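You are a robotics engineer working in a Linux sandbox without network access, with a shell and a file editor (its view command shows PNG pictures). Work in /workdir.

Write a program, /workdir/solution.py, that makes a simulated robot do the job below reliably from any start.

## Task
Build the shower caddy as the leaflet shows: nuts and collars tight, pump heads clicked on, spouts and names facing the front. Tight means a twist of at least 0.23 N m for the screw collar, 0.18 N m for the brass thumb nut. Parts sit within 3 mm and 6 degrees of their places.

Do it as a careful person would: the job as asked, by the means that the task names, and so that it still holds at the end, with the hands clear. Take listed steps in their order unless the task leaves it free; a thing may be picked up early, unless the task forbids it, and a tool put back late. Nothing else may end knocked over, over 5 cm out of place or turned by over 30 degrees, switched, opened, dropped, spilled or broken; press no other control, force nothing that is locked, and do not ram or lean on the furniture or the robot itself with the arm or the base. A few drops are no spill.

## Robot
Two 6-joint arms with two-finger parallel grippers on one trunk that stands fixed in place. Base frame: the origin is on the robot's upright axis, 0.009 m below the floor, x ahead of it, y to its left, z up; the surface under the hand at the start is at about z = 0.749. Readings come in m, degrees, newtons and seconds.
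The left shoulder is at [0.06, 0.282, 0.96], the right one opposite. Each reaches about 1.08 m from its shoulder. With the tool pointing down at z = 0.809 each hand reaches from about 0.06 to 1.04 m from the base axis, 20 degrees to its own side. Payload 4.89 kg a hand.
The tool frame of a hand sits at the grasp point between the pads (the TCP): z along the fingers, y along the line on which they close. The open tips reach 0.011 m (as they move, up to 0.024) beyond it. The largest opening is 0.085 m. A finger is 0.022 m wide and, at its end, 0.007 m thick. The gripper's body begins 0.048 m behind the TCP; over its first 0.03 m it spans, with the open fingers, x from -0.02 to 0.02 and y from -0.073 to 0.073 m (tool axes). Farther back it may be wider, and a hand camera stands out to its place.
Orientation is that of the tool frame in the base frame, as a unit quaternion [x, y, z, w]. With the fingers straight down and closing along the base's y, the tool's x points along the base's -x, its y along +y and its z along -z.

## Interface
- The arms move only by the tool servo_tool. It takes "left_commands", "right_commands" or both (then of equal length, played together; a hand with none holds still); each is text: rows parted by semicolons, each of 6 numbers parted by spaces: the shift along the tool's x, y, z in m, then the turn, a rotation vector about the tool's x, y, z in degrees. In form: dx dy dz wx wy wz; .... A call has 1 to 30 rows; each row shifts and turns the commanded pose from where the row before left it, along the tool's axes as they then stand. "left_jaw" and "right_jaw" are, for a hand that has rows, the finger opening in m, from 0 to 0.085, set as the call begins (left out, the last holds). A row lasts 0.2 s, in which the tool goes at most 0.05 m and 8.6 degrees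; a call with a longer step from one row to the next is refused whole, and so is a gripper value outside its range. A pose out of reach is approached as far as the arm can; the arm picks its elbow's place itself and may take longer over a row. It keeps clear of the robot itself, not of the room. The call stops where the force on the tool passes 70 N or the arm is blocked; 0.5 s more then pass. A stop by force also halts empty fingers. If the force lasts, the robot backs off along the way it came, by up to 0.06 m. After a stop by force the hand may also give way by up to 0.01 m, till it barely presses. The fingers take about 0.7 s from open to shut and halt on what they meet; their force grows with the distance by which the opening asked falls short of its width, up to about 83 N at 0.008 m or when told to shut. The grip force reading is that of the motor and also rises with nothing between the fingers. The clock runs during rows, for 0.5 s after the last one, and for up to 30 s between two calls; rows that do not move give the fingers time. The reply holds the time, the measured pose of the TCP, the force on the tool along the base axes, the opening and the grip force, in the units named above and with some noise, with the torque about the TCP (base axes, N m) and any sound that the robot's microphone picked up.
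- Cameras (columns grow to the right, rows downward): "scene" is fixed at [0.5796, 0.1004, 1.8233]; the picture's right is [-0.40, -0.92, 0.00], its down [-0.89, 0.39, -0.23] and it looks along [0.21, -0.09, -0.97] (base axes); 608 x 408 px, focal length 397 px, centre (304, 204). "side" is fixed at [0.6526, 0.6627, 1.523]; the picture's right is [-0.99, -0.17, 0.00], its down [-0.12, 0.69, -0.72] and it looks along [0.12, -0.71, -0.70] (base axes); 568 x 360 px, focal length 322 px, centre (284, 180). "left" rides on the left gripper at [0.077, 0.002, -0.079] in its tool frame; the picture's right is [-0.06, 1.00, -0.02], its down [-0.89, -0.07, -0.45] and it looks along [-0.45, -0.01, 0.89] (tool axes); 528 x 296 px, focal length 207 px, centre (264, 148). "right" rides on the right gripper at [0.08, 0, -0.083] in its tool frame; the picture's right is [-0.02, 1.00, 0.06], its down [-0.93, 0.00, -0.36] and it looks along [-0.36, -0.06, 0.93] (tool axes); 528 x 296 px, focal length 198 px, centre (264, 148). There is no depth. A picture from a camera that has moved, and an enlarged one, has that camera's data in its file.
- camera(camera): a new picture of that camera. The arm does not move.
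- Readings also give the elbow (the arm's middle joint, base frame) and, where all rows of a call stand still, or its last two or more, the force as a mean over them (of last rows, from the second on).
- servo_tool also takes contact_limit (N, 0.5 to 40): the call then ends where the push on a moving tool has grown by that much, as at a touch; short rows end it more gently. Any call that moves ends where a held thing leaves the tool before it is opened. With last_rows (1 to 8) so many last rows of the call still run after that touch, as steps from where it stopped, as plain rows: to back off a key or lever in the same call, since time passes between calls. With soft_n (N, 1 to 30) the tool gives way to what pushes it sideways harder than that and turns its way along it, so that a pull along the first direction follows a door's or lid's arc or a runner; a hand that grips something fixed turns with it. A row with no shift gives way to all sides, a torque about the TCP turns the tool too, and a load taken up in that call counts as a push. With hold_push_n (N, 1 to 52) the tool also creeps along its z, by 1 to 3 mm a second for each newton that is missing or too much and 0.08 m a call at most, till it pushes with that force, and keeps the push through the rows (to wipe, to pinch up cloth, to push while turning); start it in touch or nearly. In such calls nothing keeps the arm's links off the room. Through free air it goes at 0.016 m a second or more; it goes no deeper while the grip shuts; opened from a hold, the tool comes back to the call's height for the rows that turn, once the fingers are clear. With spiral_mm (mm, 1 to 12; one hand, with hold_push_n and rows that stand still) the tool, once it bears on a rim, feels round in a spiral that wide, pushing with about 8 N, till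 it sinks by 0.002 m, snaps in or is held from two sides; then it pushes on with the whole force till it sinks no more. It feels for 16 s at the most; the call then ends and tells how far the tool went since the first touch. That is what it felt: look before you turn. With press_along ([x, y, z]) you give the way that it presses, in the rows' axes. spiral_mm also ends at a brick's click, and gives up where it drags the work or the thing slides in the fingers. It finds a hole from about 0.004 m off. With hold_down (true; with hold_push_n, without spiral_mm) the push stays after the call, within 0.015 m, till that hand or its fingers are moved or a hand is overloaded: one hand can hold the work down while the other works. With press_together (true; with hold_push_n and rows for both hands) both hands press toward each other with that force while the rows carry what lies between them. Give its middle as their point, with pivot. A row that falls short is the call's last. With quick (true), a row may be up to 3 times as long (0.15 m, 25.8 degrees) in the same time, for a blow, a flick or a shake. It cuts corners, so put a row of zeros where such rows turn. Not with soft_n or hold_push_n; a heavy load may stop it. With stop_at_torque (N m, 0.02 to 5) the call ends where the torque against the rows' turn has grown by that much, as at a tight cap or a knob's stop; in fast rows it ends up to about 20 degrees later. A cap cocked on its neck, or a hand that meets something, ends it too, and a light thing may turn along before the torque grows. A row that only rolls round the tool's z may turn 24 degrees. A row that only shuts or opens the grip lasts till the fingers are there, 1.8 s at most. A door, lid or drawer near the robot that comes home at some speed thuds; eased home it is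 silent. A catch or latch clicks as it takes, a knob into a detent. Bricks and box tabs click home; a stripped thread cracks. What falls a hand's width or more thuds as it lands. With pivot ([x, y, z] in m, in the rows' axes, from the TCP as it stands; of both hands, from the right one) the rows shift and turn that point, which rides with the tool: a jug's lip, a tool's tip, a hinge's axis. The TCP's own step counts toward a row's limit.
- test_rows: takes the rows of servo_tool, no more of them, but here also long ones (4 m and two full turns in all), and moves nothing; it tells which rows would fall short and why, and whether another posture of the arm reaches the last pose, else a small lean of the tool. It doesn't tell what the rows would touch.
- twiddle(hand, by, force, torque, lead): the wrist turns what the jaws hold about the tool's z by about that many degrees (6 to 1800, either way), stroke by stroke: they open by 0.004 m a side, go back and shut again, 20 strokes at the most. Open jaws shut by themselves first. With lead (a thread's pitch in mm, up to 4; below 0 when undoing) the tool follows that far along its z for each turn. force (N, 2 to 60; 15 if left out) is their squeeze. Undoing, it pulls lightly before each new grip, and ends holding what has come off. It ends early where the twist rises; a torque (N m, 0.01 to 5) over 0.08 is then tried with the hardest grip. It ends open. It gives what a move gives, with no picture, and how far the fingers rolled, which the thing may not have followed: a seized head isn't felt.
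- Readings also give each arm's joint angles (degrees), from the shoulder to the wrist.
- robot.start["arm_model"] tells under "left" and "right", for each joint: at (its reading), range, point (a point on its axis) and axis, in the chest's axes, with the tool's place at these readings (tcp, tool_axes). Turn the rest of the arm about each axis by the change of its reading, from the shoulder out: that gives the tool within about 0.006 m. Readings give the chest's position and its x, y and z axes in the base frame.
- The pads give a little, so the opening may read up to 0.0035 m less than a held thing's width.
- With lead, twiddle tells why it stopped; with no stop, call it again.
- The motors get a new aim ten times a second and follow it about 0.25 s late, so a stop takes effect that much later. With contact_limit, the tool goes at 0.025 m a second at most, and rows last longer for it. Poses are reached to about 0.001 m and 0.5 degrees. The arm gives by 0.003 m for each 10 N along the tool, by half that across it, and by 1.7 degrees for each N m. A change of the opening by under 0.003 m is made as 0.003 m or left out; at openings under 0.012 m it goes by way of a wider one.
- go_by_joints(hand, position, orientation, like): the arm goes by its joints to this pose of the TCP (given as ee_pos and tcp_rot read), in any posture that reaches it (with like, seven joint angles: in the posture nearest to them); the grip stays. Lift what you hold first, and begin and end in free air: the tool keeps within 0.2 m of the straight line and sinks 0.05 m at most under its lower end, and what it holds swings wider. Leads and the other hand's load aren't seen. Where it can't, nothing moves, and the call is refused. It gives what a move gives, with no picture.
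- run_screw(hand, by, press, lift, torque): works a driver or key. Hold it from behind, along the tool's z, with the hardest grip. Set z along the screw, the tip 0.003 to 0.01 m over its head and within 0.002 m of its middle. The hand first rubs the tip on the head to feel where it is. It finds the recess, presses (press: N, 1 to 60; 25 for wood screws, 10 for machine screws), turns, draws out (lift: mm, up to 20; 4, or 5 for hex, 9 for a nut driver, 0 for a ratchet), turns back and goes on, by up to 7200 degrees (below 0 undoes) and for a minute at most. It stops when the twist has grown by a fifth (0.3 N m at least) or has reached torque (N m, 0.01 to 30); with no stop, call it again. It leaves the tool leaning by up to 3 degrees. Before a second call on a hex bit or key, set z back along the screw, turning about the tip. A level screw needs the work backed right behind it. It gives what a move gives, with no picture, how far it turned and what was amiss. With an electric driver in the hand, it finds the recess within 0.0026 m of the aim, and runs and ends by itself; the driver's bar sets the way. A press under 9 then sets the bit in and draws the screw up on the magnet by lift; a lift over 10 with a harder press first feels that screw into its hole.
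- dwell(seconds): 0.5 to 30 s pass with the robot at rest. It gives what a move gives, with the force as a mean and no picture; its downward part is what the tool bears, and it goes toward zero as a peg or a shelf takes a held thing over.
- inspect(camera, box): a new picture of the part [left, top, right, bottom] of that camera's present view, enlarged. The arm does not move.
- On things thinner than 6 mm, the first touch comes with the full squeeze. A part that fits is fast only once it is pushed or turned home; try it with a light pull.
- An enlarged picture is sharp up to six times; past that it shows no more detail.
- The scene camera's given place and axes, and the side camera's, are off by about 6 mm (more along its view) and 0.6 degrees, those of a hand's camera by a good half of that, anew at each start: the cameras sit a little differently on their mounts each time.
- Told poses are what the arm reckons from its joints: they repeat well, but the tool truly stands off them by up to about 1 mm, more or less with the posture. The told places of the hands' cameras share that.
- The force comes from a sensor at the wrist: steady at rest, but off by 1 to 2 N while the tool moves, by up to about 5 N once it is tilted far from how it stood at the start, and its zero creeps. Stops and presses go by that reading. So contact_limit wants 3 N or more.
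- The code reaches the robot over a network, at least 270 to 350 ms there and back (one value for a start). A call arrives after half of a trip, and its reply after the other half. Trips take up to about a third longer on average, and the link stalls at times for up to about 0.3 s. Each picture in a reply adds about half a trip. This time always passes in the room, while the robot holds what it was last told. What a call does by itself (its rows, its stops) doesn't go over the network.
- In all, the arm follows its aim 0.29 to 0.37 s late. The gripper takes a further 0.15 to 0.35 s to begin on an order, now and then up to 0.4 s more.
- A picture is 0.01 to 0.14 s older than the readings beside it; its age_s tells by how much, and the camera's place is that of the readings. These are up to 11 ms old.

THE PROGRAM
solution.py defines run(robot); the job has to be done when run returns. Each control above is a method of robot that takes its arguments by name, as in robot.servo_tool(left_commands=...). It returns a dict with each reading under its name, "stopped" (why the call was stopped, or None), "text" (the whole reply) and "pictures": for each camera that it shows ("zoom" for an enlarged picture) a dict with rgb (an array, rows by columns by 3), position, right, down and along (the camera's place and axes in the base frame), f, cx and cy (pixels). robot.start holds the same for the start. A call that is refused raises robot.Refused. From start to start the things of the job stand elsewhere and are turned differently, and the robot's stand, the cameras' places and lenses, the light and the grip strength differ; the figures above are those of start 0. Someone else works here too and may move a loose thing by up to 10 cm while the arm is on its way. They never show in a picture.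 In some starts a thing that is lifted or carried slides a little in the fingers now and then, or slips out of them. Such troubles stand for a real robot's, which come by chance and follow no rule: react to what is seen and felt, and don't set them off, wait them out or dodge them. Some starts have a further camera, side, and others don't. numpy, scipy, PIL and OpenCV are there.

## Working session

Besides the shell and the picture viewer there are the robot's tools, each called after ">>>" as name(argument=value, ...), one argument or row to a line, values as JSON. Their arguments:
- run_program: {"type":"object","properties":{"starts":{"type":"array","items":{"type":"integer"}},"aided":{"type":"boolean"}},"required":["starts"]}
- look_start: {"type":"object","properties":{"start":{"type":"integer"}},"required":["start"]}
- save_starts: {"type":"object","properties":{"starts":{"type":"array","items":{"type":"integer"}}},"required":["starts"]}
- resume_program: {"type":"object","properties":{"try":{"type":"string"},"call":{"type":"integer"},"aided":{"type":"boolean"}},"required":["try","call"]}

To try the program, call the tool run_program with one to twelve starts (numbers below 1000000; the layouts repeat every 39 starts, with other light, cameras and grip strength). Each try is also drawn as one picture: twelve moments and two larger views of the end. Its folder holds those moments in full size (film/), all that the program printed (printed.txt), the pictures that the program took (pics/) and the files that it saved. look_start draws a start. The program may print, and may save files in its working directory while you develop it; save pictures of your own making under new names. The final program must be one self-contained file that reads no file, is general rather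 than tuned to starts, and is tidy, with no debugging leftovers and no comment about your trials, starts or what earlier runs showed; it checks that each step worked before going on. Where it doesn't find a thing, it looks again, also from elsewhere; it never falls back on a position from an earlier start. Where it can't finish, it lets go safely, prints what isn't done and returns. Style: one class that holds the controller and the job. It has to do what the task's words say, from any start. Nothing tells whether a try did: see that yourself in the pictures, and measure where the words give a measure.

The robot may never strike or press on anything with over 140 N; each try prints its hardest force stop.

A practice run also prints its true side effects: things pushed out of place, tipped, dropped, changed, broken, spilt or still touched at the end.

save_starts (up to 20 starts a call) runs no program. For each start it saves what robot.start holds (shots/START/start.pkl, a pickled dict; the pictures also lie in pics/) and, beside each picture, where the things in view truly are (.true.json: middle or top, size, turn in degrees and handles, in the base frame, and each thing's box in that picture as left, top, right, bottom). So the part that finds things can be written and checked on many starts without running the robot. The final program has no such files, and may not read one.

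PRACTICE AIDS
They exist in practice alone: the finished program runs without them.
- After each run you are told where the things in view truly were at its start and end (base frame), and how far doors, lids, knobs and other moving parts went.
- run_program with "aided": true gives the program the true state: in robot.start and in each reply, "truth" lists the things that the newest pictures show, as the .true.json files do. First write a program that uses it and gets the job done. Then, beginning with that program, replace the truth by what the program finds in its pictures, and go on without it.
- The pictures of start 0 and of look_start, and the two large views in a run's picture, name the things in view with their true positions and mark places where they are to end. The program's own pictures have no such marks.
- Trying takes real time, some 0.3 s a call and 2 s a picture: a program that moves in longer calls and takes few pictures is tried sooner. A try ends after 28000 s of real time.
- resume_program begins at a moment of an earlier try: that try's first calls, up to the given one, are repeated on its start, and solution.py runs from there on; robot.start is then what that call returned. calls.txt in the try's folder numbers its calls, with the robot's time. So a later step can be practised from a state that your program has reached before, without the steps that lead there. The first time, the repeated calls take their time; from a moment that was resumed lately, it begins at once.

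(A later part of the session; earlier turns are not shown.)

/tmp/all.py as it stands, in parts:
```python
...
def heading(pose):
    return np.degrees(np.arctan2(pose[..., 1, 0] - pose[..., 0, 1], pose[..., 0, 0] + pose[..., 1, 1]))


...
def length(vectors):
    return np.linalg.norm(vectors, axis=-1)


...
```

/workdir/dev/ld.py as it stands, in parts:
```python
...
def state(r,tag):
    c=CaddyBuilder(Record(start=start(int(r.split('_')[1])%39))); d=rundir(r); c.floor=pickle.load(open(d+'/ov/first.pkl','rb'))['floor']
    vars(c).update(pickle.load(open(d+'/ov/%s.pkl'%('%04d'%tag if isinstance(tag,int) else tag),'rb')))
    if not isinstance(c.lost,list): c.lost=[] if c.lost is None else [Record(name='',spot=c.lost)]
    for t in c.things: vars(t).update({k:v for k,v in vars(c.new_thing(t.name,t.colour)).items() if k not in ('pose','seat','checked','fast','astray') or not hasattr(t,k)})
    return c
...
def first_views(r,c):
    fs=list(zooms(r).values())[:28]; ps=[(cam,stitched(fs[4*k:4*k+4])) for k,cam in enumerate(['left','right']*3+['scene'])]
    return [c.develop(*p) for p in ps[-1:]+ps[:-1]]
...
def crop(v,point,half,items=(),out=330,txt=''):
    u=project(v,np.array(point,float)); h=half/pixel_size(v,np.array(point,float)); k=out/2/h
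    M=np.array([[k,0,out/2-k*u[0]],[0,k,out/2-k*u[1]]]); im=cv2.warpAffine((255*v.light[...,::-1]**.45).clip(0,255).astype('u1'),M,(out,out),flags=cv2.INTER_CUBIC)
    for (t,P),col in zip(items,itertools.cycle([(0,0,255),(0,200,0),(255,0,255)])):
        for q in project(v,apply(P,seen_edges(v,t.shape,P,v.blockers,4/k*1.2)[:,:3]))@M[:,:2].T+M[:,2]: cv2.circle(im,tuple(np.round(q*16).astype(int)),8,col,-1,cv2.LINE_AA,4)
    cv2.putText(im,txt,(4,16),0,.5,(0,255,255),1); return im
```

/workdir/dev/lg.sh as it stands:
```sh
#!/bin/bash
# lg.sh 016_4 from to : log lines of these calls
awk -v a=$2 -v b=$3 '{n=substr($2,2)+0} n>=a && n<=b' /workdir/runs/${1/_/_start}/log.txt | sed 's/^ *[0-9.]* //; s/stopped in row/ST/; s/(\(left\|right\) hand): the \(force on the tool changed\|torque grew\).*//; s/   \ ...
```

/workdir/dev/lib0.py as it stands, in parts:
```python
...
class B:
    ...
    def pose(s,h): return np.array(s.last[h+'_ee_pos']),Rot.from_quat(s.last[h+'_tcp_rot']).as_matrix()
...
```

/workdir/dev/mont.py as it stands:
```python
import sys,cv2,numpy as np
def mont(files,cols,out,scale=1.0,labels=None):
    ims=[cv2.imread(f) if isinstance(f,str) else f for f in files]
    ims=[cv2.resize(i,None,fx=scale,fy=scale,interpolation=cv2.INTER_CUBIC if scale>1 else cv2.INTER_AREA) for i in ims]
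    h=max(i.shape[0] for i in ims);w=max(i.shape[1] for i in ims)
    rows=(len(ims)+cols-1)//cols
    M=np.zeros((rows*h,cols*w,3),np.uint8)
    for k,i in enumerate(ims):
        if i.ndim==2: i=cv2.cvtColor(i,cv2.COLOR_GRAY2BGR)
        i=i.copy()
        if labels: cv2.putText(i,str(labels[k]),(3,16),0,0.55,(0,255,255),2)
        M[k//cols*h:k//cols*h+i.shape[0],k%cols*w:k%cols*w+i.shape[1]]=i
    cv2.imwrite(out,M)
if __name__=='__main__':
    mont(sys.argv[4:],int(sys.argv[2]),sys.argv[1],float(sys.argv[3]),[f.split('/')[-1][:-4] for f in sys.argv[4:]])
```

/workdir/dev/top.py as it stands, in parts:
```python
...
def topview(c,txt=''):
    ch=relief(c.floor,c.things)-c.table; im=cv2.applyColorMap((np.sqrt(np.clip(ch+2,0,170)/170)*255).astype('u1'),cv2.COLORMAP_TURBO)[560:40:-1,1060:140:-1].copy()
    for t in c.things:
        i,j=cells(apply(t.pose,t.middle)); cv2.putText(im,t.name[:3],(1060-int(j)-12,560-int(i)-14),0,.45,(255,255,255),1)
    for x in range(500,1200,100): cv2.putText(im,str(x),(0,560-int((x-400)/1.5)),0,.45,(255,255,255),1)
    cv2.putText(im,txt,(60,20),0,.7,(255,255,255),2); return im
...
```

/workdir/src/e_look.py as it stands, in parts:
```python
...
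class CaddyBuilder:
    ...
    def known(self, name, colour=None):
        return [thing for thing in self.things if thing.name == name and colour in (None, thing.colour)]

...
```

>>> run_program(
  starts=[47,48,49,69,18,29,36,24],
)

```text
start 47: the program ran to its end; ended at 1509 s after 656 calls; force stops 0; side effects: none; picture: runs/025_start47/film.png
truly, at the start (base frame, m): caddy base middle [0.921, -0.157, 0.811], turned -125.0 degrees; green caddy bottle middle [0.836, 0.308, 0.808], turned 167.0 degrees; dip tube pump middle [0.875, -0.428, 0.827], turned 30.0 degrees; green name plate middle [0.718, -0.453, 0.763], turned 92.0 degrees; orange caddy bottle middle [1.033, 0.053, 0.808], turned 109.0 degrees; dip tube pump middle [0.874, -0.487, 0.827], turned 107.0 degrees; orange name plate middle [0.721, -0.542, 0.763], turned -88.0 degrees; pink caddy bottle middle [1.005, 0.316, 0.808], turned 116.0 degrees; dip tube pump middle [0.874, -0.546, 0.827], turned -1.0 degrees; pink name plate middle [0.716, -0.364, 0.763], turned -88.0 degrees; lock plate middle [0.675, -0.119, 0.758], turned 94.0 degrees; white drip tray middle [0.746, -0.133, 0.752], turned 84.0 degrees; screw collar middle [0.804, 0.051, 0.75], turned -61.0 degrees; pump head middle [0.703, 0.081, 0.752], turned -89.0 degrees; screw collar middle [0.88, 0.147, 0.75], turned -78.0 degrees; pump head middle [0.824, 0.091, 0.752], turned -90.0 degrees
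truly, at the end (base frame, m): caddy base middle [0.921, -0.157, 0.811], turned -125.0 degrees; green caddy bottle middle [0.988, -0.112, 0.815], turned 144.0 degrees; dip tube pump middle [0.987, -0.112, 0.845], turned 80.0 degrees; green name plate middle [0.912, -0.061, 0.764], turned -125.0 degrees; orange caddy bottle middle [0.945, -0.174, 0.815], turned 145.0 degrees; dip tube pump middle [0.945, -0.173, 0.845], turned 109.0 degrees; orange name plate middle [0.869, -0.122, 0.764], turned -124.0 degrees; pink caddy bottle middle [0.903, -0.236, 0.815], turned 56.0 degrees; dip tube pump middle [0.904, -0.236, 0.845], turned 22.0 degrees; pink name plate middle [0.827, -0.183, 0.764], turned -124.0 degrees; lock plate middle [0.945, -0.175, 0.858], turned 55.0 degrees; white drip tray middle [0.898, -0.142, 0.759], turned 56.0 degrees; screw collar middle [0.903, -0.236, 0.879], turned 158.0 degrees; pump head middle [0.931, -0.164, 0.919], turned -125.0 degrees; screw collar middle [0.945, -0.174, 0.879], turned 153.0 degrees; pump head middle [0.973, -0.102, 0.92], turned -125.0 degrees
The caddy is built.

start 48: the program ran to its end; ended at 225 s after 117 calls; force stops 0; side effects: none; picture: runs/025_start48/film.png
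truly, at the start (base frame, m): caddy base middle [0.916, -0.026, 0.799], turned -87.0 degrees; green caddy bottle middle [0.979, 0.255, 0.796], turned 44.0 degrees; dip tube pump middle [0.894, -0.308, 0.814], turned 164.0 degrees; green name plate middle [0.713, -0.395, 0.754], turned 76.0 degrees; orange caddy bottle middle [0.816, 0.432, 0.796], turned -102.0 degrees; dip tube pump middle [0.861, -0.352, 0.814], turned 112.0 degrees; orange name plate middle [0.733, -0.314, 0.754], turned 76.0 degrees; pink caddy bottle middle [0.829, 0.193, 0.796], turned -112.0 degrees; dip tube pump middle [0.828, -0.396, 0.814], turned 160.0 degrees; pink name plate middle [0.753, -0.234, 0.754], turned 76.0 degrees; lock plate middle [0.736, -0.023, 0.749], turned 81.0 degrees; white drip tray middle [0.645, -0.082, 0.743], turned -82.0 degrees; screw collar middle [0.746, 0.164, 0.742], turned -102.0 degrees; pump head middle [0.681, 0.183, 0.744], turned -88.0 degrees; screw collar middle [0.647, -0.244, 0.742], turned -54.0 degrees; pump head middle [0.666, 0.252, 0.744], turned -109.0 degrees
truly, at the end (base frame, m): caddy base middle [0.867, -0.041, 0.799], turned -94.0 degrees; green caddy bottle middle [0.979, 0.255, 0.796], turned 44.0 degrees; dip tube pump middle [0.894, -0.308, 0.814], turned 164.0 degrees; green name plate middle [0.713, -0.395, 0.754], turned 76.0 degrees; orange caddy bottle middle [0.816, 0.432, 0.796], turned -102.0 degrees; dip tube pump middle [0.861, -0.352, 0.814], turned 112.0 degrees; orange name plate middle [0.733, -0.314, 0.754], turned 76.0 degrees; pink caddy bottle middle [0.829, 0.193, 0.796], turned -112.0 degrees; dip tube pump middle [0.828, -0.396, 0.814], turned 160.0 degrees; pink name plate middle [0.753, -0.234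, 0.754], turned 76.0 degrees; lock plate middle [0.736, -0.023, 0.749], turned 81.0 degrees; white drip tray middle [0.645, -0.082, 0.743], turned -82.0 degrees; screw collar middle [0.746, 0.164, 0.742], turned -102.0 degrees; pump head middle [0.681, 0.183, 0.744], turned -88.0 degrees; screw collar middle [0.647, -0.244, 0.742], turned -54.0 degrees; pump head middle [0.666, 0.252, 0.744], turned -109.0 degrees
Mishap: no hand can get at the tray
Mishap: no tray is to be seen
Mishap: no tray is to be seen
Not done: tray, green bottle, orange bottle, pink bottle, plate, nut, nut, pump, pump, pump, collar, collar, collar, head, head, head, green name, orange name, pink name

start 49: the program ran to its end; ended at 1334 s after 639 calls; force stops 0; side effects: none; picture: runs/025_start49/film.png
truly, at the start (base frame, m): caddy base middle [0.929, -0.2, 0.792], turned -90.0 degrees; green caddy bottle middle [0.938, 0.336, 0.789], turned 107.0 degrees; dip tube pump middle [0.873, -0.456, 0.806], turned -156.0 degrees; green name plate middle [0.748, -0.439, 0.75], turned -105.0 degrees; orange caddy bottle middle [0.774, 0.25, 0.789], turned 123.0 degrees; dip tube pump middle [0.844, -0.499, 0.806], turned 59.0 degrees; orange name plate middle [0.728, -0.514, 0.75], turned -104.0 degrees; pink caddy bottle middle [0.894, 0.081, 0.789], turned 44.0 degrees; dip tube pump middle [0.813, -0.54, 0.806], turned -133.0 degrees; pink name plate middle [0.707, -0.589, 0.75], turned 75.0 degrees; lock plate middle [0.699, -0.158, 0.747], turned -98.0 degrees; white drip tray middle [0.631, -0.105, 0.739], turned 86.0 degrees; screw collar middle [0.799, -0.039, 0.738], turned 108.0 degrees; pump head middle [0.698, 0.034, 0.74], turned -84.0 degrees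; screw collar middle [0.818, 0.107, 0.738], turned -73.0 degrees; pump head middle [0.72, 0.101, 0.74], turned -87.0 degrees
truly, at the end (base frame, m): caddy base middle [0.811, -0.098, 0.792], turned -100.0 degrees; green caddy bottle middle [0.848, -0.038, 0.795], turned 80.0 degrees; dip tube pump middle [0.848, -0.038, 0.821], turned -172.0 degrees; green name plate middle [0.769, -0.024, 0.751], turned -99.0 degrees; orange caddy bottle middle [0.836, -0.103, 0.795], turned 80.0 degrees; dip tube pump middle [0.836, -0.103, 0.821], turned 70.0 degrees; orange name plate middle [0.757, -0.089, 0.751], turned -99.0 degrees; pink caddy bottle middle [0.825, -0.168, 0.795], turned -11.0 degrees; dip tube pump middle [0.825, -0.167, 0.821], turned -95.0 degrees; pink name plate middle [0.746, -0.153, 0.751], turned -100.0 degrees; lock plate middle [0.837, -0.102, 0.833], turned -100.0 degrees; white drip tray middle [0.788, -0.095, 0.746], turned 80.0 degrees; screw collar middle [0.825, -0.168, 0.851], turned -48.0 degrees; pump head middle [0.81, -0.165, 0.886], turned -100.0 degrees; screw collar middle [0.836, -0.103, 0.851], turned 165.0 degrees; pump head middle [0.821, -0.102, 0.886], turned -96.0 degrees
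The caddy is built.

start 69: the program ran to its end; ended at 383 s after 186 calls; force stops 0; side effects: none; picture: runs/025_start69/film.png
truly, at the start (base frame, m): caddy base middle [0.928, -0.141, 0.797], turned -109.0 degrees; green caddy bottle middle [0.91, 0.184, 0.794], turned -28.0 degrees; dip tube pump middle [0.871, -0.337, 0.813], turned -164.0 degrees; green name plate middle [0.761, -0.547, 0.751], turned 84.0 degrees; orange caddy bottle middle [0.873, 0.279, 0.794], turned 107.0 degrees; dip tube pump middle [0.857, -0.392, 0.813], turned -127.0 degrees; orange name plate middle [0.78, -0.377, 0.751], turned 84.0 degrees; pink caddy bottle middle [1.06, 0.13, 0.794], turned 7.0 degrees; dip tube pump middle [0.843, -0.448, 0.813], turned -16.0 degrees; pink name plate middle [0.771, -0.462, 0.751], turned 84.0 degrees; lock plate middle [0.759, -0.148, 0.745], turned -108.0 degrees; white drip tray middle [0.67, -0.064, 0.74], turned 85.0 degrees; screw collar middle [0.861, 0.134, 0.738], turned -36.0 degrees; pump head middle [0.803, 0.067, 0.741], turned -50.0 degrees; screw collar middle [0.753, 0.154, 0.738], turned -61.0 degrees; pump head middle [0.877, 0.094, 0.741], turned 140.0 degrees
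truly, at the end (base frame, m): caddy base middle [0.9, -0.122, 0.797], turned -111.0 degrees; green caddy bottle middle [0.952, -0.065, 0.801], turned -21.0 degrees; dip tube pump middle [0.871, -0.337, 0.813], turned -164.0 degrees; green name plate middle [0.761, -0.547, 0.751], turned 84.0 degrees; orange caddy bottle middle [0.927, -0.132, 0.801], turned 70.0 degrees; dip tube pump middle [0.857, -0.392, 0.813], turned -127.0 degrees; orange name plate middle [0.78, -0.377, 0.751], turned 84.0 degrees; pink caddy bottle middle [1.026, -0.066, 0.755], turned -105.0 degrees; dip tube pump middle [0.843, -0.448, 0.813], turned -16.0 degrees; pink name plate middle [0.771, -0.462, 0.751], turned 84.0 degrees; lock plate middle [0.759, -0.148, 0.745], turned -108.0 degrees; white drip tray middle [0.876, -0.114, 0.747], turned 70.0 degrees; screw collar middle [0.861, 0.134, 0.738], turned -36.0 degrees; pump head middle [0.803, 0.067, 0.741], turned -50.0 degrees; screw collar middle [0.753, 0.154, 0.738], turned -61.0 degrees; pump head middle [0.877, 0.094, 0.741], turned 140.0 degrees
Mishap: the bottle has slipped out of the fingers
Mishap: no bottle is to be seen
Mishap: no bottle is to be seen
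Not done: pink bottle, plate, nut, nut, pump, pump, pump, collar, collar, collar, head, head, head, green name, orange name, pink name

start 18: the program ran to its end; ended at 268 s after 152 calls; force stops 0; side effects: none; picture: runs/025_start18/film.png
truly, at the start (base frame, m): caddy base middle [0.876, 0.13, 0.804], turned 97.0 degrees; green caddy bottle middle [0.824, 0.465, 0.801], turned -31.0 degrees; dip tube pump middle [0.918, -0.108, 0.818], turned 28.0 degrees; green name plate middle [0.861, -0.29, 0.763], turned -82.0 degrees; orange caddy bottle middle [0.818, 0.32, 0.801], turned -41.0 degrees; dip tube pump middle [0.918, -0.159, 0.818], turned -97.0 degrees; orange name plate middle [0.871, -0.367, 0.763], turned 98.0 degrees; pink caddy bottle middle [0.903, 0.341, 0.801], turned 42.0 degrees; dip tube pump middle [0.918, -0.21, 0.818], turned -103.0 degrees; pink name plate middle [0.85, -0.214, 0.763], turned -82.0 degrees; lock plate middle [0.711, 0.075, 0.759], turned 86.0 degrees; white drip tray middle [0.623, -0.009, 0.752], turned -92.0 degrees; screw collar middle [0.632, 0.283, 0.751], turned -45.0 degrees; pump head middle [0.742, 0.267, 0.753], turned 170.0 degrees; screw collar middle [0.719, 0.314, 0.751], turned -121.0 degrees; pump head middle [0.623, 0.344, 0.753], turned -83.0 degrees
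truly, at the end (base frame, m): caddy base middle [0.844, 0.078, 0.804], turned -83.0 degrees; green caddy bottle middle [0.824, 0.465, 0.801], turned -31.0 degrees; dip tube pump middle [0.918, -0.108, 0.818], turned 28.0 degrees; green name plate middle [0.861, -0.29, 0.763], turned -82.0 degrees; orange caddy bottle middle [0.818, 0.32, 0.801], turned -41.0 degrees; dip tube pump middle [0.918, -0.159, 0.818], turned -97.0 degrees; orange name plate middle [0.871, -0.367, 0.763], turned 98.0 degrees; pink caddy bottle middle [0.903, 0.341, 0.801], turned 42.0 degrees; dip tube pump middle [0.918, -0.21, 0.818], turned -103.0 degrees; pink name plate middle [0.85, -0.214, 0.763], turned -82.0 degrees; lock plate middle [0.711, 0.075, 0.759], turned 86.0 degrees; white drip tray middle [0.809, 0.073, 0.763], turned -84.0 degrees; screw collar middle [0.632, 0.283, 0.751], turned -45.0 degrees; pump head middle [0.742, 0.267, 0.753], turned 170.0 degrees; screw collar middle [0.719, 0.314, 0.751], turned -121.0 degrees; pump head middle [0.623, 0.344, 0.753], turned -83.0 degrees
Mishap: the tray has slipped out of the fingers
Mishap: the tray has slipped out of the fingers
Mishap: the tray was not gripped: it is not between the fingers
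Not done: tray, green bottle, orange bottle, pink bottle, plate, nut, nut, pump, pump, pump, collar, collar, collar, head, head, head, green name, orange name, pink name

start 29: the program ran to its end; ended at 1502 s after 654 calls; force stops 0; side effects: none; picture: runs/025_start29/film.png
truly, at the start (base frame, m): caddy base middle [0.896, 0.002, 0.8], turned 91.0 degrees; green caddy bottle middle [0.796, 0.218, 0.797], turned 124.0 degrees; dip tube pump middle [0.846, -0.287, 0.815], turned -76.0 degrees; green name plate middle [0.779, -0.324, 0.756], turned 96.0 degrees; orange caddy bottle middle [0.946, 0.203, 0.797], turned 83.0 degrees; dip tube pump middle [0.859, -0.339, 0.815], turned -76.0 degrees; orange name plate middle [0.787, -0.404, 0.756], turned 96.0 degrees; pink caddy bottle middle [1.046, 0.305, 0.797], turned -133.0 degrees; dip tube pump middle [0.872, -0.39, 0.815], turned -159.0 degrees; pink name plate middle [0.771, -0.244, 0.756], turned 96.0 degrees; lock plate middle [0.744, -0.05, 0.751], turned 104.0 degrees; white drip tray middle [0.657, -0.018, 0.746], turned -87.0 degrees; screw collar middle [0.733, 0.2, 0.744], turned -114.0 degrees; pump head middle [0.677, 0.159, 0.747], turned 143.0 degrees; screw collar middle [0.821, 0.296, 0.744], turned -73.0 degrees; pump head middle [0.677, 0.323, 0.747], turned 5.0 degrees
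truly, at the end (base frame, m): caddy base middle [0.846, 0.004, 0.8], turned -92.0 degrees; green caddy bottle middle [0.876, 0.071, 0.804], turned 86.0 degrees; dip tube pump middle [0.876, 0.071, 0.83], turned -32.0 degrees; green name plate middle [0.793, 0.073, 0.757], turned -93.0 degrees; orange caddy bottle middle [0.873, 0.002, 0.804], turned 88.0 degrees; dip tube pump middle [0.874, 0.002, 0.83], turned -40.0 degrees; orange name plate middle [0.79, 0.005, 0.757], turned -92.0 degrees; pink caddy bottle middle [0.871, -0.065, 0.804], turned -92.0 degrees; dip tube pump middle [0.871, -0.065, 0.83], turned -153.0 degrees; pink name plate middle [0.787, -0.062, 0.757], turned -92.0 degrees; lock plate middle [0.874, 0.003, 0.843], turned 88.0 degrees; white drip tray middle [0.822, 0.005, 0.753], turned -92.0 degrees; screw collar middle [0.871, -0.065, 0.862], turned -174.0 degrees; pump head middle [0.856, -0.064, 0.898], turned -92.0 degrees; screw collar middle [0.876, 0.071, 0.862], turned -156.0 degrees; pump head middle [0.858, 0.002, 0.898], turned -92.0 degrees
The caddy is built.

start 36: the program ran to its end; ended at 1576 s after 705 calls; force stops 0; side effects: none; picture: runs/025_start36/film.png
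truly, at the start (base frame, m): caddy base middle [0.885, -0.004, 0.8], turned 92.0 degrees; green caddy bottle middle [0.979, 0.178, 0.796], turned 42.0 degrees; dip tube pump middle [0.797, -0.224, 0.814], turned -32.0 degrees; green name plate middle [0.701, -0.275, 0.756], turned -109.0 degrees; orange caddy bottle middle [0.895, 0.321, 0.796], turned -21.0 degrees; dip tube pump middle [0.805, -0.276, 0.814], turned -50.0 degrees; orange name plate middle [0.728, -0.194, 0.756], turned 71.0 degrees; pink caddy bottle middle [0.789, 0.51, 0.796], turned 13.0 degrees; dip tube pump middle [0.813, -0.328, 0.814], turned 27.0 degrees; pink name plate middle [0.675, -0.351, 0.756], turned -110.0 degrees; lock plate middle [0.722, -0.011, 0.753], turned 68.0 degrees; white drip tray middle [0.636, 0.098, 0.746], turned -91.0 degrees; screw collar middle [0.673, 0.225, 0.744], turned -134.0 degrees; pump head middle [0.764, 0.193, 0.746], turned -85.0 degrees; screw collar middle [0.887, 0.213, 0.744], turned -95.0 degrees; pump head middle [0.648, 0.346, 0.746], turned -121.0 degrees
truly, at the end (base frame, m): caddy base middle [0.859, 0.019, 0.8], turned -104.0 degrees; green caddy bottle middle [0.901, 0.077, 0.803], turned 77.0 degrees; dip tube pump middle [0.901, 0.078, 0.829], turned -16.0 degrees; green name plate middle [0.82, 0.097, 0.757], turned -104.0 degrees; orange caddy bottle middle [0.884, 0.013, 0.803], turned -14.0 degrees; dip tube pump middle [0.885, 0.013, 0.829], turned -25.0 degrees; orange name plate middle [0.804, 0.032, 0.757], turned -104.0 degrees; pink caddy bottle middle [0.868, -0.053, 0.803], turned -13.0 degrees; pink name plate middle [0.788, -0.033, 0.757], turned -105.0 degrees; lock plate middle [0.885, 0.011, 0.842], turned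 76.0 degrees; white drip tray middle [0.836, 0.025, 0.752], turned -104.0 degrees; screw collar middle [0.884, 0.013, 0.861], turned 152.0 degrees; pump head middle [0.853, -0.05, 0.897], turned -102.0 degrees; screw collar middle [0.868, -0.053, 0.861], turned -161.0 degrees; pump head middle [0.87, 0.017, 0.897], turned -103.0 degrees; screw collar middle [0.901, 0.077, 0.861], turned 149.0 degrees
Mishap: the nut was not gripped: it is not between the fingers
The caddy is built.

start 24: the program ran to its end; ended at 454 s after 275 calls; force stops 0; side effects: none; picture: runs/025_start24/film.png
truly, at the start (base frame, m): caddy base middle [0.903, -0.026, 0.81], turned -79.0 degrees; green caddy bottle middle [0.665, 0.467, 0.806], turned -71.0 degrees; dip tube pump middle [0.873, -0.251, 0.825], turned 129.0 degrees; green name plate middle [0.788, -0.308, 0.764], turned 95.0 degrees; orange caddy bottle middle [0.832, 0.409, 0.806], turned -53.0 degrees; dip tube pump middle [0.906, -0.296, 0.825], turned 14.0 degrees; orange name plate middle [0.794, -0.393, 0.764], turned 95.0 degrees; pink caddy bottle middle [0.928, 0.279, 0.806], turned -17.0 degrees; dip tube pump middle [0.94, -0.341, 0.825], turned -6.0 degrees; pink name plate middle [0.782, -0.233, 0.764], turned 94.0 degrees; lock plate middle [0.763, 0.04, 0.758], turned 113.0 degrees; white drip tray middle [0.686, 0.027, 0.753], turned -87.0 degrees; screw collar middle [0.764, 0.228, 0.751], turned 151.0 degrees; pump head middle [0.665, 0.187, 0.754], turned -74.0 degrees; screw collar middle [0.862, 0.308, 0.751], turned 17.0 degrees; pump head middle [0.678, 0.249, 0.754], turned 60.0 degrees
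truly, at the end (base frame, m): caddy base middle [0.903, -0.026, 0.81], turned -79.0 degrees; green caddy bottle middle [0.918, 0.05, 0.813], turned -79.0 degrees; dip tube pump middle [0.873, -0.251, 0.825], turned 129.0 degrees; green name plate middle [0.788, -0.308, 0.764], turned 95.0 degrees; orange caddy bottle middle [0.932, -0.021, 0.813], turned -79.0 degrees; dip tube pump middle [0.906, -0.296, 0.825], turned 14.0 degrees; orange name plate middle [0.794, -0.393, 0.764], turned 95.0 degrees; pink caddy bottle middle [0.945, -0.091, 0.813], turned -78.0 degrees; dip tube pump middle [0.94, -0.341, 0.825], turned -6.0 degrees; pink name plate middle [0.782, -0.233, 0.764], turned 94.0 degrees; lock plate middle [0.764, 0.042, 0.758], turned 114.0 degrees; white drip tray middle [0.878, -0.03, 0.76], turned -79.0 degrees; screw collar middle [0.764, 0.228, 0.751], turned 151.0 degrees; pump head middle [0.665, 0.187, 0.754], turned -74.0 degrees; screw collar middle [0.862, 0.308, 0.751], turned 17.0 degrees; pump head middle [0.678, 0.249, 0.754], turned 60.0 degrees
Mishap: the tray has slipped out of the fingers
Mishap: the base is not where it should be
Mishap: the base is not where it should be
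Mishap: the base is not where it should be
Not done: plate, nut, nut, pump, pump, pump, collar, collar, collar, head, head, head, green name, orange name, pink name
```

```bash
cd /workdir/dev; for s in 48 18; do echo == $s; grep -v '   \. ' ../runs/025_start$s/log.txt | cut -c1-190 | tail -42; done
```

```text
== 48
  22.8 #32 LOOK s=0.9971 z=733.7 missing []
  22.8 #32 BASE [915.9 -25.8 733.7] h-87.2 t0.0 -> ('[868.  -40.  733.7] h-94.2 t0.0', [], [('left', np.int64(-15)), ('right', np.int64(-15))], np.float64(0.0))
  61.7 #35 fit base light 0.83 [915.8 -26.  734.4] h-87.0 t0.0 moved [-0.1 -0.2  0.7] [0.  0.  0.2] [34, 35]
  85.4 #44 FOLLOW [-0.   0.2 -0. ] [ 0.  -0.  -0.2]
  85.4 #44 BASE [868.  -39.8 734.4] h-94.4 t0.0 -> None
  85.4 #44 == STEP tray None [  0.  -25.1   6. ] real 199 cpu 52
  85.4 #44 !!! install RuntimeError('no hand can get at the tray')
 117.0 #78 FOLLOW [-0.7 -0.4 -0.1] [ 0.  -0.  -0.1]
 117.0 #78 LOOK s=0.9971 z=733.7 missing [('tray', 'light')]
 117.0 #78 == STEP tray None [  0.  -25.1   6. ] real 260 cpu 81
 117.0 #78 !!! install RuntimeError('no tray is to be seen')
 172.5 #110 FOLLOW [-0.1 -0.1 -0.1] [-0.  0.  0.]
 213.0 #114 EXAM tray [1105.5   25.8  737.6] h79.7 t12.5 -> None [114, 112]
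 213.0 #114 LOOK s=0.9971 z=733.7 missing [('tray', 'light')]
 213.0 #114 == STEP tray None [  0.  -25.1   6. ] real 360 cpu 118
 213.0 #114 !!! install RuntimeError('no tray is to be seen')
 224.9 #117 END real 367 cpu 118
== 18
  23.1 #32 LOOK s=0.9265 z=743.8 missing []
  23.1 #32 BASE [876.1 130.6 743.8] h96.5 t0.0 -> ('[844.   80.  743.8] h-83.0 t0.0', [], [('left', np.int64(0))], np.float64(324.99994358103675))
  23.1 #32 HOVER base light [876.1 130.6 743.8] h96.5 t0.0 left tilt 0 closing 90 90 at [ 0.  -1.3  8.8] cost 4
  58.8 #36 fit base light 0.80 [875.4 130.9 743.4] h96.6 t0.0 moved [-0.7  0.3 -0.4] [0. 0. 0.] [36, 34]
  64.7 #38 feel False [-0.3  0.3 -0.4]
  81.6 #44 feel False [-0.  -0.8  9.8]
  90.5 #48 FOLLOW [-0.5 -0.7 -0. ] [ 0.  -0.  -0.3]
  90.5 #48 BASE [843.5  79.3 743.8] h-83.3 t0.0 -> None
  90.5 #48 == STEP tray None [  0.  -25.1   6. ] real 149 cpu 29
  90.5 #48 HOVER tray light [623.8  -9.1 744. ] h87.8 t0.0 left tilt 0 closing 270 90 at [ 0.   0.  14.8] cost 3
 101.0 #52 fit tray light 0.94 [623.6  -8.6 743.4] h87.8 t0.0 moved [-0.1  0.5 -0.6] [-0.  -0.   0.1] [52, 50]
 105.8 #54 feel False [-0.   0.2  0.5]
 109.8 #56 !!! insert RuntimeError('the tray has slipped out of the fingers')
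 138.3 #90 FOLLOW [ 0.3 -1.3  0. ] [ 0. -0. -0.]
 157.5 #94 EXAM tray [712.8  41.6 761.6] h94.1 t0.7 -> tray 0.83 [712.9  43.  761.2] h94.0 t1.1 [94, 92]
 157.5 #94 LOOK s=0.9265 z=743.8 missing []
 157.5 #94 == STEP tray None [  0.  -25.1   6. ] real 210 cpu 41
 157.5 #94 HOVER tray light [712.9  43.  761.2] h94.0 t1.1 left tilt 0 closing 270 90 at [ 0.   0.  14.8] cost 4
 166.6 #98 fit tray light 0.93 [713.6  42.5 760.2] h94.1 t1.9 moved [ 0.5 -0.4 -1. ] [-0.1 -0.8  0.1] [98, 96]
 171.4 #100 feel False [-0.1  0.1 -0.2]
 178.3 #104 !!! insert RuntimeError('the tray has slipped out of the fingers')
 207.1 #138 FOLLOW [-0.1 -0.   0.1] [ 0. -0.  0.]
 243.2 #142 EXAM tray [809.1  73.1 755.3] h96.5 t11.3 -> tray 0.51 [809.3  74.4 754.7] h96.2 t14.9 [142, 140]
 243.2 #142 LOOK s=0.9265 z=743.8 missing []
 243.2 #142 == STEP tray None [  0.  -25.1   6. ] real 303 cpu 69
 243.2 #142 HOVER tray light [809.3  74.4 754.7] h96.2 t14.9 left tilt -15 closing 270 90 at [-37.1   0.   14.8] cost 37
 252.1 #146 fit tray light 0.84 [809.4  74.7 757.9] h96.7 t15.8 moved [0.2 0.3 3.2] [0.4 1.  0.4] [146, 144]
 256.8 #148 feel False [0.3 0.4 0.9]
 258.5 #149 !!! take RuntimeError('the tray was not gripped: it is not between the fingers')
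 267.9 #152 END real 318 cpu 70
```

```bash
cd /workdir/dev && ./lg.sh 025_18 53 57 230; ./lg.sh 025_18 99 105 230; ./lg.sh 025_18 147 150 230; for s in 69 24; do echo == $s; grep -v '   \. ' ../runs/025_start$s/log.txt | cut -c1-190 | tail -24; done
```

```text
#53 l 5 [623.5 -9.6 798.8] F [-0.1 0. 0.6] T 0.0 -0.01 0.01 gap 47.7 0 e86 s-66
#54 l 6 conta=6 [623.6 -8.4 779.2] F [-0.3 0.2 -0.3] T -0.04 -0.04 0.01 gap 47.7 0 e86 s-66
#54 feel False [-0. 0.2 0.5]
#55 l 1 left_=0.0294 [623.5 -8.5 779.4] F [-0.7 0.4 0.3] T -0.15 -0.07 -0.01 gap 33.6 22 e86 s-66
#56 l 11 [761.1 69.8 810.7] F [-0.4 -0.3 0.3] T 0.03 -0.06 0.01 gap 29.7 0 e68 s-66 ST 9 (left hand): the held thing left the tool; the commanded pose is now the measured one
#56 !!! insert RuntimeError('the tray has slipped out of the fingers')
#57 l 1 left_=0.0387 [761.1 69.8 810.6] F [-0.6 0.1 0. ] T -0.01 -0.08 0.01 gap 38.4 0 e68 s-66
#99 l 5 [712.1 42.4 815.9] F [-0.3 0. -0.3] T -0.02 -0.04 0.02 gap 48.0 0 e76 s-66
#100 l 6 conta=6 [712.3 42.8 795.4] F [-0.3 0.3 0.3] T -0.07 -0.05 0.01 gap 48.0 0 e77 s-66
#100 feel False [-0.1 0.1 -0.2]
#101 l 1 left_=0.0275 [712.4 42.9 795.8] F [-0.5 0.5 0.2] T -0.06 -0.07 0.01 gap 33.3 35 e78 s-66
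#102 l 9 [761. 68.8 800.1] F [-0.1 0.1 0.1] T -0.03 -0.01 0.01 gap 33.3 34 e68 s-66
#104 l 4 [821.9 75.2 800.7] F [-0.6 -0.1 0. ] T 0.0 -0.08 0.01 gap 27.6 0 e53 s-68 ST 4 (left hand): the held thing left the tool; the commanded pose is now the measured one
#104 !!! insert RuntimeError('the tray has slipped out of the fingers')
#105 l 1 left_=0.0366 [821.8 75.2 800.8] F [-0.7 -0.1 -0.2] T 0.0 -0.09 0.01 gap 36.3 0 e53 s-68
#147 l 5 [824.5 39.5 813.5] F [-0.7 0.3 -0.6] T -0.04 -0.05 0.04 gap 48.0 0 e38 s-71
#148 l 5 conta=6 [824. 40.2 794.9] F [-0.5 -0.2 -0.3] T 0.03 -0.04 0.03 gap 48.0 0 e38 s-71
#148 feel False [0.3 0.4 0.9]
#149 l 1 left_=0.0282 [824. 40.3 795. ] F [-0.2 -0.2 -0.1] T 0.04 -0.01 0.01 gap 27.9 0 e38 s-71
#149 !!! take RuntimeError('the tray was not gripped: it is not between the fingers')
#150 l 1 left_=0.0369 [824. 40.3 795. ] F [-0.3 -0.3 -0.3] T 0.04 -0.02 0.01 gap 36.9 0 e38 s-71
== 69
 165.7 #83 HOVER bottle orange [873.3 279.3 729.5] h17.8 t0.0 left tilt -45 closing 90 180 at [  0.   0. 116.] cost 23
 172.4 #87 fit bottle orange 0.81 [873.2 279.  730.7] h16.4 t0.1 moved [-0.1 -0.3  1.3] [-0.  -0.  -1.4] [87, 85]
 177.1 #89 feel False [ 0.5 -0.1 -0.2]
 186.9 #94 grip bottle 0.78 foot [ 1.9  0.5 -2.3] [0.1 1.1 0.3]
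 186.9 #94 fit base light 0.71 [ 898.9 -121.3  731.8] h-110.6 t0.0 moved [-1.2  0.4  1.2] [ 0.  -0.   0.1] [94, 92]
 192.0 #96 feel True [-0.6 -0.6  1.4]
 192.0 #96 SEEK True [-1.3 -0.1  0.3] [0.2 0.3 0.1]
 197.9 #101 fit bottle orange 0.76 [ 926.9 -132.3  737.9] h-108.9 t0.1 moved [ 1.1 -0.8 -0.1] [-0.   0.   1.8] [99, 101]
 197.9 #101 == STEP bottle pink [70. 28.  6.] real 261 cpu 38
 197.9 #101 HOVER bottle pink [1060.   130.4  728.9] h5.5 t0.0 left tilt -50 closing 60 150 at [  0.   0. 116.] cost 34
 203.7 #105 fit bottle pink 0.79 [1059.2  129.8  730.9] h7.2 t0.1 moved [-0.8 -0.6  2. ] [-0.  -0.   1.7] [105, 103]
 208.3 #107 feel False [-0.5  0.3 -0. ]
 213.5 #109 !!! insert RuntimeError('the bottle has slipped out of the fingers')
 239.0 #141 FOLLOW [ 0.5 -0.6 -0.6] [ 0.  -0.1  0. ]
 263.2 #145 EXAM bottle [1042.5   -4.9  754.7] h-15.4 t90.2 -> None [145, 143]
 263.2 #145 LOOK s=1.0265 z=729.2 missing [('bottle', 'pink')]
 263.2 #145 == STEP bottle pink [70. 28.  6.] real 358 cpu 82
 263.2 #145 !!! install RuntimeError('no bottle is to be seen')
 320.5 #179 FOLLOW [ 0.2  0.1 -0.6] [ 0. -0.  0.]
 344.2 #183 EXAM bottle [1043.8   -4.7  753.5] h-14.0 t90.0 -> None [183, 181]
 344.2 #183 LOOK s=1.0265 z=729.2 missing [('bottle', 'pink')]
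 344.2 #183 == STEP bottle pink [70. 28.  6.] real 454 cpu 125
 344.2 #183 !!! install RuntimeError('no bottle is to be seen')
 382.5 #186 END real 475 cpu 125
== 24
 292.5 #168 feel True [-0.5 -0.2  1.3]
 324.8 #204 FOLLOW [-2.1 -2.  -0.3] [-0.  -0.   0.1]
 324.8 #204 LOOK s=1.0220 z=741.1 missing []
 324.8 #204 == STEP plate None [  0.  28. 106.] real 397 cpu 63
 324.8 #204 HOVER plate light [763.3  41.3 754.8] h-66.5 t0.3 left tilt -40 closing 90 90 at [-35.8   0.    3.6] cost 29
 342.5 #208 fit plate light 0.91 [763.1  42.2 755.5] h-66.3 t0.2 moved [-0.3  0.9  0.7] [0.1 0.  0.2] [208, 206]
 347.7 #210 feel False [ 0.   0.6 -0. ]
 355.6 #215 grip plate 0.68 foot [-0.2 -0.1  0.5] [ 0.2 -0.1  0.2]
 355.6 #215 !!! fit RuntimeError('the base is not where it should be')
 355.6 #215 fit base light -0.23 [902.2 -27.1 743.7] h-79.1 t0.0 moved [0. 0. 0.] [0. 0. 0.] [215, 213]
 360.6 #217 grip plate 0.68 foot [-0.1  0.   0.3] [-0.1 -0.  -0.1]
 367.1 #219 feel True [-0.4  0.3  0.7]
 399.8 #255 FOLLOW [ 0.1 -0.1 -0.3] [ 0.  -0.  -0.1]
 399.8 #255 LOOK s=1.0220 z=741.1 missing []
 399.8 #255 == STEP plate None [  0.  28. 106.] real 465 cpu 73
 399.8 #255 HOVER plate light [763.4  42.4 755.4] h-66.1 t0.2 left tilt -40 closing 90 90 at [-35.8   0.    3.6] cost 29
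 417.5 #259 fit plate light 0.93 [763.8  42.5 754.5] h-65.9 t0.2 moved [ 0.4  0.1 -0.8] [-0.  -0.   0.2] [259, 257]
 422.7 #261 feel False [0.4 0.2 0.4]
 430.0 #266 grip plate 0.73 foot [-0.6  0.1 -0.5] [ 0.  -0.5  0. ]
 430.0 #266 !!! fit RuntimeError('the base is not where it should be')
 430.0 #266 fit base light 0.05 [902.2 -27.2 743.4] h-79.2 t0.0 moved [0. 0. 0.] [0. 0. 0.] [266, 264]
 434.9 #268 grip plate 0.65 foot [ 0.   0.  -0.1] [0. 0. 0.]
 441.1 #270 feel True [ 0.5 -0.3  1.4]
 453.6 #275 END real 508 cpu 75
```

```bash
cd /workdir/dev && cat ld.py ov.sh top.py && cat sim.py | head -60
```

```text
import os; os.environ['OMP_NUM_THREADS']=os.environ['OPENBLAS_NUM_THREADS']='1'
import json,glob,sys,re,pickle,time
sys.path.insert(0,'/workdir/dev')
_src=''.join(open(f).read() for f in sorted(glob.glob('/workdir/src/*.py'))); open('/tmp/all.py','w').write(_src); exec(compile(_src,'/tmp/all.py','exec')); cv2.setNumThreads(0)
from truth import truth,start
from mont import mont
np.set_printoptions(precision=2,suppress=True,linewidth=170)
def pic(f):
    j=json.load(open(f[:-3]+'json')); j['rgb']=cv2.imread(f)[...,::-1].copy(); return j
def stitched(fs):
    p=[pic(f) for f in fs]; a=[q['rgb'] for q in p]
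    return dict(p[0],rgb=np.vstack([np.hstack(a[:2]),np.hstack(a[2:])]))
def toolpose(r,h): return frame(1000*np.array(r[h+'_ee_pos']),Rotation.from_quat(r[h+'_tcp_rot']).as_rotvec(degrees=True))
def mount(i,h): s=start(i); return inverse(toolpose(s,h))@camera_pose(s['pictures'][h])
def survey_pics(i):
    fs=sorted(glob.glob(f'/workdir/runs/012_start{i}/pics/*zoom.png'))
    return [(c,stitched(fs[4*k:4*k+4])) for k,c in enumerate(['left','right']*3+['scene'])]
def show(v,sets,k=1.,gam=.42):
    im=cv2.resize((255*v.light[...,::-1]**gam).clip(0,255).astype('u1'),None,fx=k,fy=k,interpolation=cv2.INTER_CUBIC)
    for P,c in zip(sets,itertools.cycle([(0,0,255),(0,255,0),(255,0,255),(0,255,255)])):
        for u in project(v,P):
            if abs(u).max()<3000: cv2.circle(im,tuple(np.round(((u+.5)*k-.5)*16).astype(int)),10,c,-1,cv2.LINE_AA,4)
    return im
def rundir(r): return '/workdir/runs/'+r.replace('_','_start',1)
def zooms(r):
    d=rundir(r); ns=[int(l.split()[0]) for l in open(d+'/calls.txt') if 'inspect' in l]
    return dict(zip(ns,sorted(glob.glob(d+'/pics/*zoom.png'),key=lambda f:int(f.split('/')[-1].split('_')[0]))))
def state(r,tag):
    c=CaddyBuilder(Record(start=start(int(r.split('_')[1])%39))); d=rundir(r); c.floor=pickle.load(open(d+'/ov/first.pkl','rb'))['floor']
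    vars(c).update(pickle.load(open(d+'/ov/%s.pkl'%('%04d'%tag if isinstance(tag,int) else tag),'rb')))
    if not isinstance(c.lost,list): c.lost=[] if c.lost is None else [Record(name='',spot=c.lost)]
    for t in c.things: vars(t).update({k:v for k,v in vars(c.new_thing(t.name,t.colour)).items() if k not in ('pose','seat','checked','fast','astray') or not hasattr(t,k)})
    return c
def moment(r,n):
    """builder state and view of close-up call n"""
    c=state(r,n); p=pic(zooms(r)[n]); h=min(HANDS,key=lambda h:length(c.tool(h)[:3,3]-camera_pose(p)[:3,3]))
    return c,c.develop(h,p)
def events(r,pat): return [(int(m[0]),m[1]) for m in re.findall(r'#(\d+) (%s.*)'%pat,open(rundir(r)+'/log.txt').read())]
def over(v,items,k=1.5,txt=''):
    im=show(v,[apply(P,seen_edges(v,t.shape,P,v.blockers+o,5)[:,:3]) for t,P,o in items],k); cv2.putText(im,txt,(4,20),0,.7,(0,255,255),2); return im
def first_views(r,c):
    fs=list(zooms(r).values())[:28]; ps=[(cam,stitched(fs[4*k:4*k+4])) for k,cam in enumerate(['left','right']*3+['scene'])]
    return [c.develop(*p) for p in ps[-1:]+ps[:-1]]
def review_views(r,n):
    """state before the review that began after call n, and its survey"""
    c=state(r,'pre%04d'%n); z=zooms(r); fs=[z[k] for k in sorted(z) if k>n][:28]
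    for h in HANDS: c.reading[h+'_finger_gap']=.085
    ps=[(cam,stitched(fs[4*k:4*k+4])) for k,cam in enumerate(['left','right']*3+['scene'])]
    return c,[c.develop(*p) for p in ps[-1:]+ps[:-1]]
def crop(v,point,half,items=(),out=330,txt=''):
    u=project(v,np.array(point,float)); h=half/pixel_size(v,np.array(point,float)); k=out/2/h
    M=np.array([[k,0,out/2-k*u[0]],[0,k,out/2-k*u[1]]]); im=cv2.warpAffine((255*v.light[...,::-1]**.45).clip(0,255).astype('u1'),M,(out,out),flags=cv2.INTER_CUBIC)
    for (t,P),col in zip(items,itertools.cycle([(0,0,255),(0,200,0),(255,0,255)])):
        for q in project(v,apply(P,seen_edges(v,t.shape,P,v.blockers,4/k*1.2)[:,:3]))@M[:,:2].T+M[:,2]: cv2.circle(im,tuple(np.round(q*16).astype(int)),8,col,-1,cv2.LINE_AA,4)
    cv2.putText(im,txt,(4,16),0,.5,(0,255,255),1); return im
#!/bin/bash
# ov.sh cols scale run:n,n,n run:n ...
c=$1; s=$2; shift 2; fs=()
for a in "$@"; do r=${a%%:*}; IFS=, read -ra ns <<< "${a##*:}"; for n in "${ns[@]}"; do fs+=(/workdir/runs/${r/_/_start}/ov/$(printf %04d $n).jpg); done; done
rm -f /workdir/view/a.png; python3 /workdir/dev/mont.py /workdir/view/a.png $c $s "${fs[@]}"
# top view of relief maps: top.py file.pkl...
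from sim import *
def topview(c,txt=''):
    ch=relief(c.floor,c.things)-c.table; im=cv2.applyColorMap((np.sqrt(np.clip(ch+2,0,170)/170)*255).astype('u1'),cv2.COLORMAP_TURBO)[560:40:-1,1060:140:-1].copy()
    for t in c.things:
        i,j=cells(apply(t.pose,t.middle)); cv2.putText(im,t.name[:3],(1060-int(j)-12,560-int(i)-14),0,.45,(255,255,255),1)
    for x in range(500,1200,100): cv2.putText(im,str(x),(0,560-int((x-400)/1.5)),0,.45,(255,255,255),1)
    cv2.putText(im,txt,(60,20),0,.7,(255,255,255),2); return im
if __name__=='__main__': mont([topview(load(f),re.findall(r'\d+',f)[-1]) for f in sys.argv[1:]],min(2,len(sys.argv)-1),'../view/a.png',1)
# kinematic dry run of the planner on a saved first look
from ld import *
import multiprocessing as mp
class Fake:
    class Refused(Exception): pass
    def __init__(s,c): s.c=c; s.t=0; s.out=[]
    def servo_tool(s,**k):
        c=s.c; r=dict(c.reading,stopped=None,text='snap')
        for h in HANDS:
            if h+'_commands' not in k: continue
            rows=np.array([[float(x) for x in a.split()] for a in k[h+'_commands'].split(';')]); T=c.tool(h); q=3 if k.get('quick') else 1
            for a in rows:
                assert length(a[:3])<=.05*q and length(a[3:])<=max(8.6*q,24*(length(a[3:5])<1e-3)),(a,k.keys())
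                T=T@frame(1000*a[:3],a[3:]); p=posture(h,T)
                if p.span>816 or abs(p.spin)>174: s.out.append('[span %.0f spin %.0f]'%(p.span,p.spin))
            r[h+'_ee_pos']=T[:3,3]/1000; r[h+'_tcp_rot']=Rotation.from_matrix(T[:3,:3]).as_quat()
            if h+'_jaw' in k: r[h+'_finger_gap']=k[h+'_jaw'] or .013
        s.t+=.85+.2*len(rows); return r
def load(f):
    c=CaddyBuilder(Record(start=start(0))); d=pickle.load(open(f,'rb'))
    for k in ('scale','table','floor','things','base'): setattr(c,k,d[k])
    for t in c.things: vars(t).update(vars(c.new_thing(t.name,t.colour)),pose=t.pose)
    return c
def stub(c,o):
    import ld; ld.refine=lambda v,t,p,*a,**k:(1,p); rng=np.random.default_rng(int(c.table*100))
    c.find_caddy=c.fit=c.check_grip=c.confirm=c.watch=lambda *a,**k:None
    c.close_up=lambda h,*a:Record(blockers=[],tool=c.tool(h),pose=c.tool(h)@c.mount[h],f=200,centre=np.array([264,148]),size=np.array([528,296]))
    def rn(t):
        t.checked=True
        if rng.random()<.5: t.pose=t.pose@about(Z,180); return True
    c.read_name=rn; tk=c.take
    def take(t,p):
        j=c.jaws; c.jaws=lambda h,w:j(h,p.pick.width); tk(t,p); c.jaws=j; c.strength=7; o.append('%s:%s%d(%.0f)'%(t.name[:3],p.hand[0],p.pick.tilt,p.cost))
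    c.take=take
    def screw(t):
        h,g,arc=c.stroke_plan(t); o.append('~%s%d/%d'%(h[0],g.tilt,10*len(arc)-10)); c.fasten(t)
    c.screw=screw
def dry(f):
    c=load(f); R=c.robot=Fake(c); o=R.out; t0=time.process_time(); c.station_both(*c.PARK); stub(c,o)
    b=lambda:'(%.0f,%.0f,%.0f)'%(*c.base.pose[:2,3],heading(c.base.pose))
    hl=c.haul; c.haul=lambda g,p,l:(hl(g,p,l),o.append('HAUL%s^%.0f%s'%([int(q.pick.tilt) for q in p],l,b())))
    o.append(b())
    try: c.bring_base()
    except RuntimeError as e: o.append('!!'+str(e))
    o.append(b()); pickle.dump({k:getattr(c,k) for k in ('scale','table','floor','things','base')},open('/tmp/b%s.pkl'%re.findall(r'\d+',f)[-1],'wb'))
    for s in iter(c.next_step,None):
        try: c.install(s)
        except (RuntimeError,ValueError) as e: o.append('!!'+str(e)[:40]); s.done=True
    return '%s t%.0f cpu%.0f '%(re.findall(r'\d+',f)[-1],R.t,time.process_time()-t0)+' '.join(o)
if __name__=='__main__':
    for r in mp.Pool(2).imap(dry,sys.argv[1:]): print(r,flush=True)
```

```bash
cd /workdir/dev && cat > t1.py <<'EOF'
from top import *
c=state('025_48',44); a=topview(c,'48')
t=c.known('tray')[0]; print(t.pose[:3,3],heading(t.pose)); 
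for x in c.things:
    if length((x.pose-t.pose)[:2,3])<170: print(x.name,x.pose[:3,3],heading(x.pose))
v=first_views('025_48',c)
b=crop(v[1],(690,-60,735),170,out=520); d=crop(v[2],(690,-60,735),170,out=520)
a=cv2.resize(a[250:510,380:640],None,fx=2,fy=2,interpolation=cv2.INTER_NEAREST)
mont([a,b,d],3,'../view/a.png',1)
EOF
python3 t1.py
```

```text
[1097.34   29.75  733.67] 72.44218342400735
tray [1097.34   29.75  733.67] 72.44218342400735
pump [1123.8   130.96  743.67] -0.231190718424033
pump [1069.33 -127.53  743.7 ] -0.09373374738054935
```

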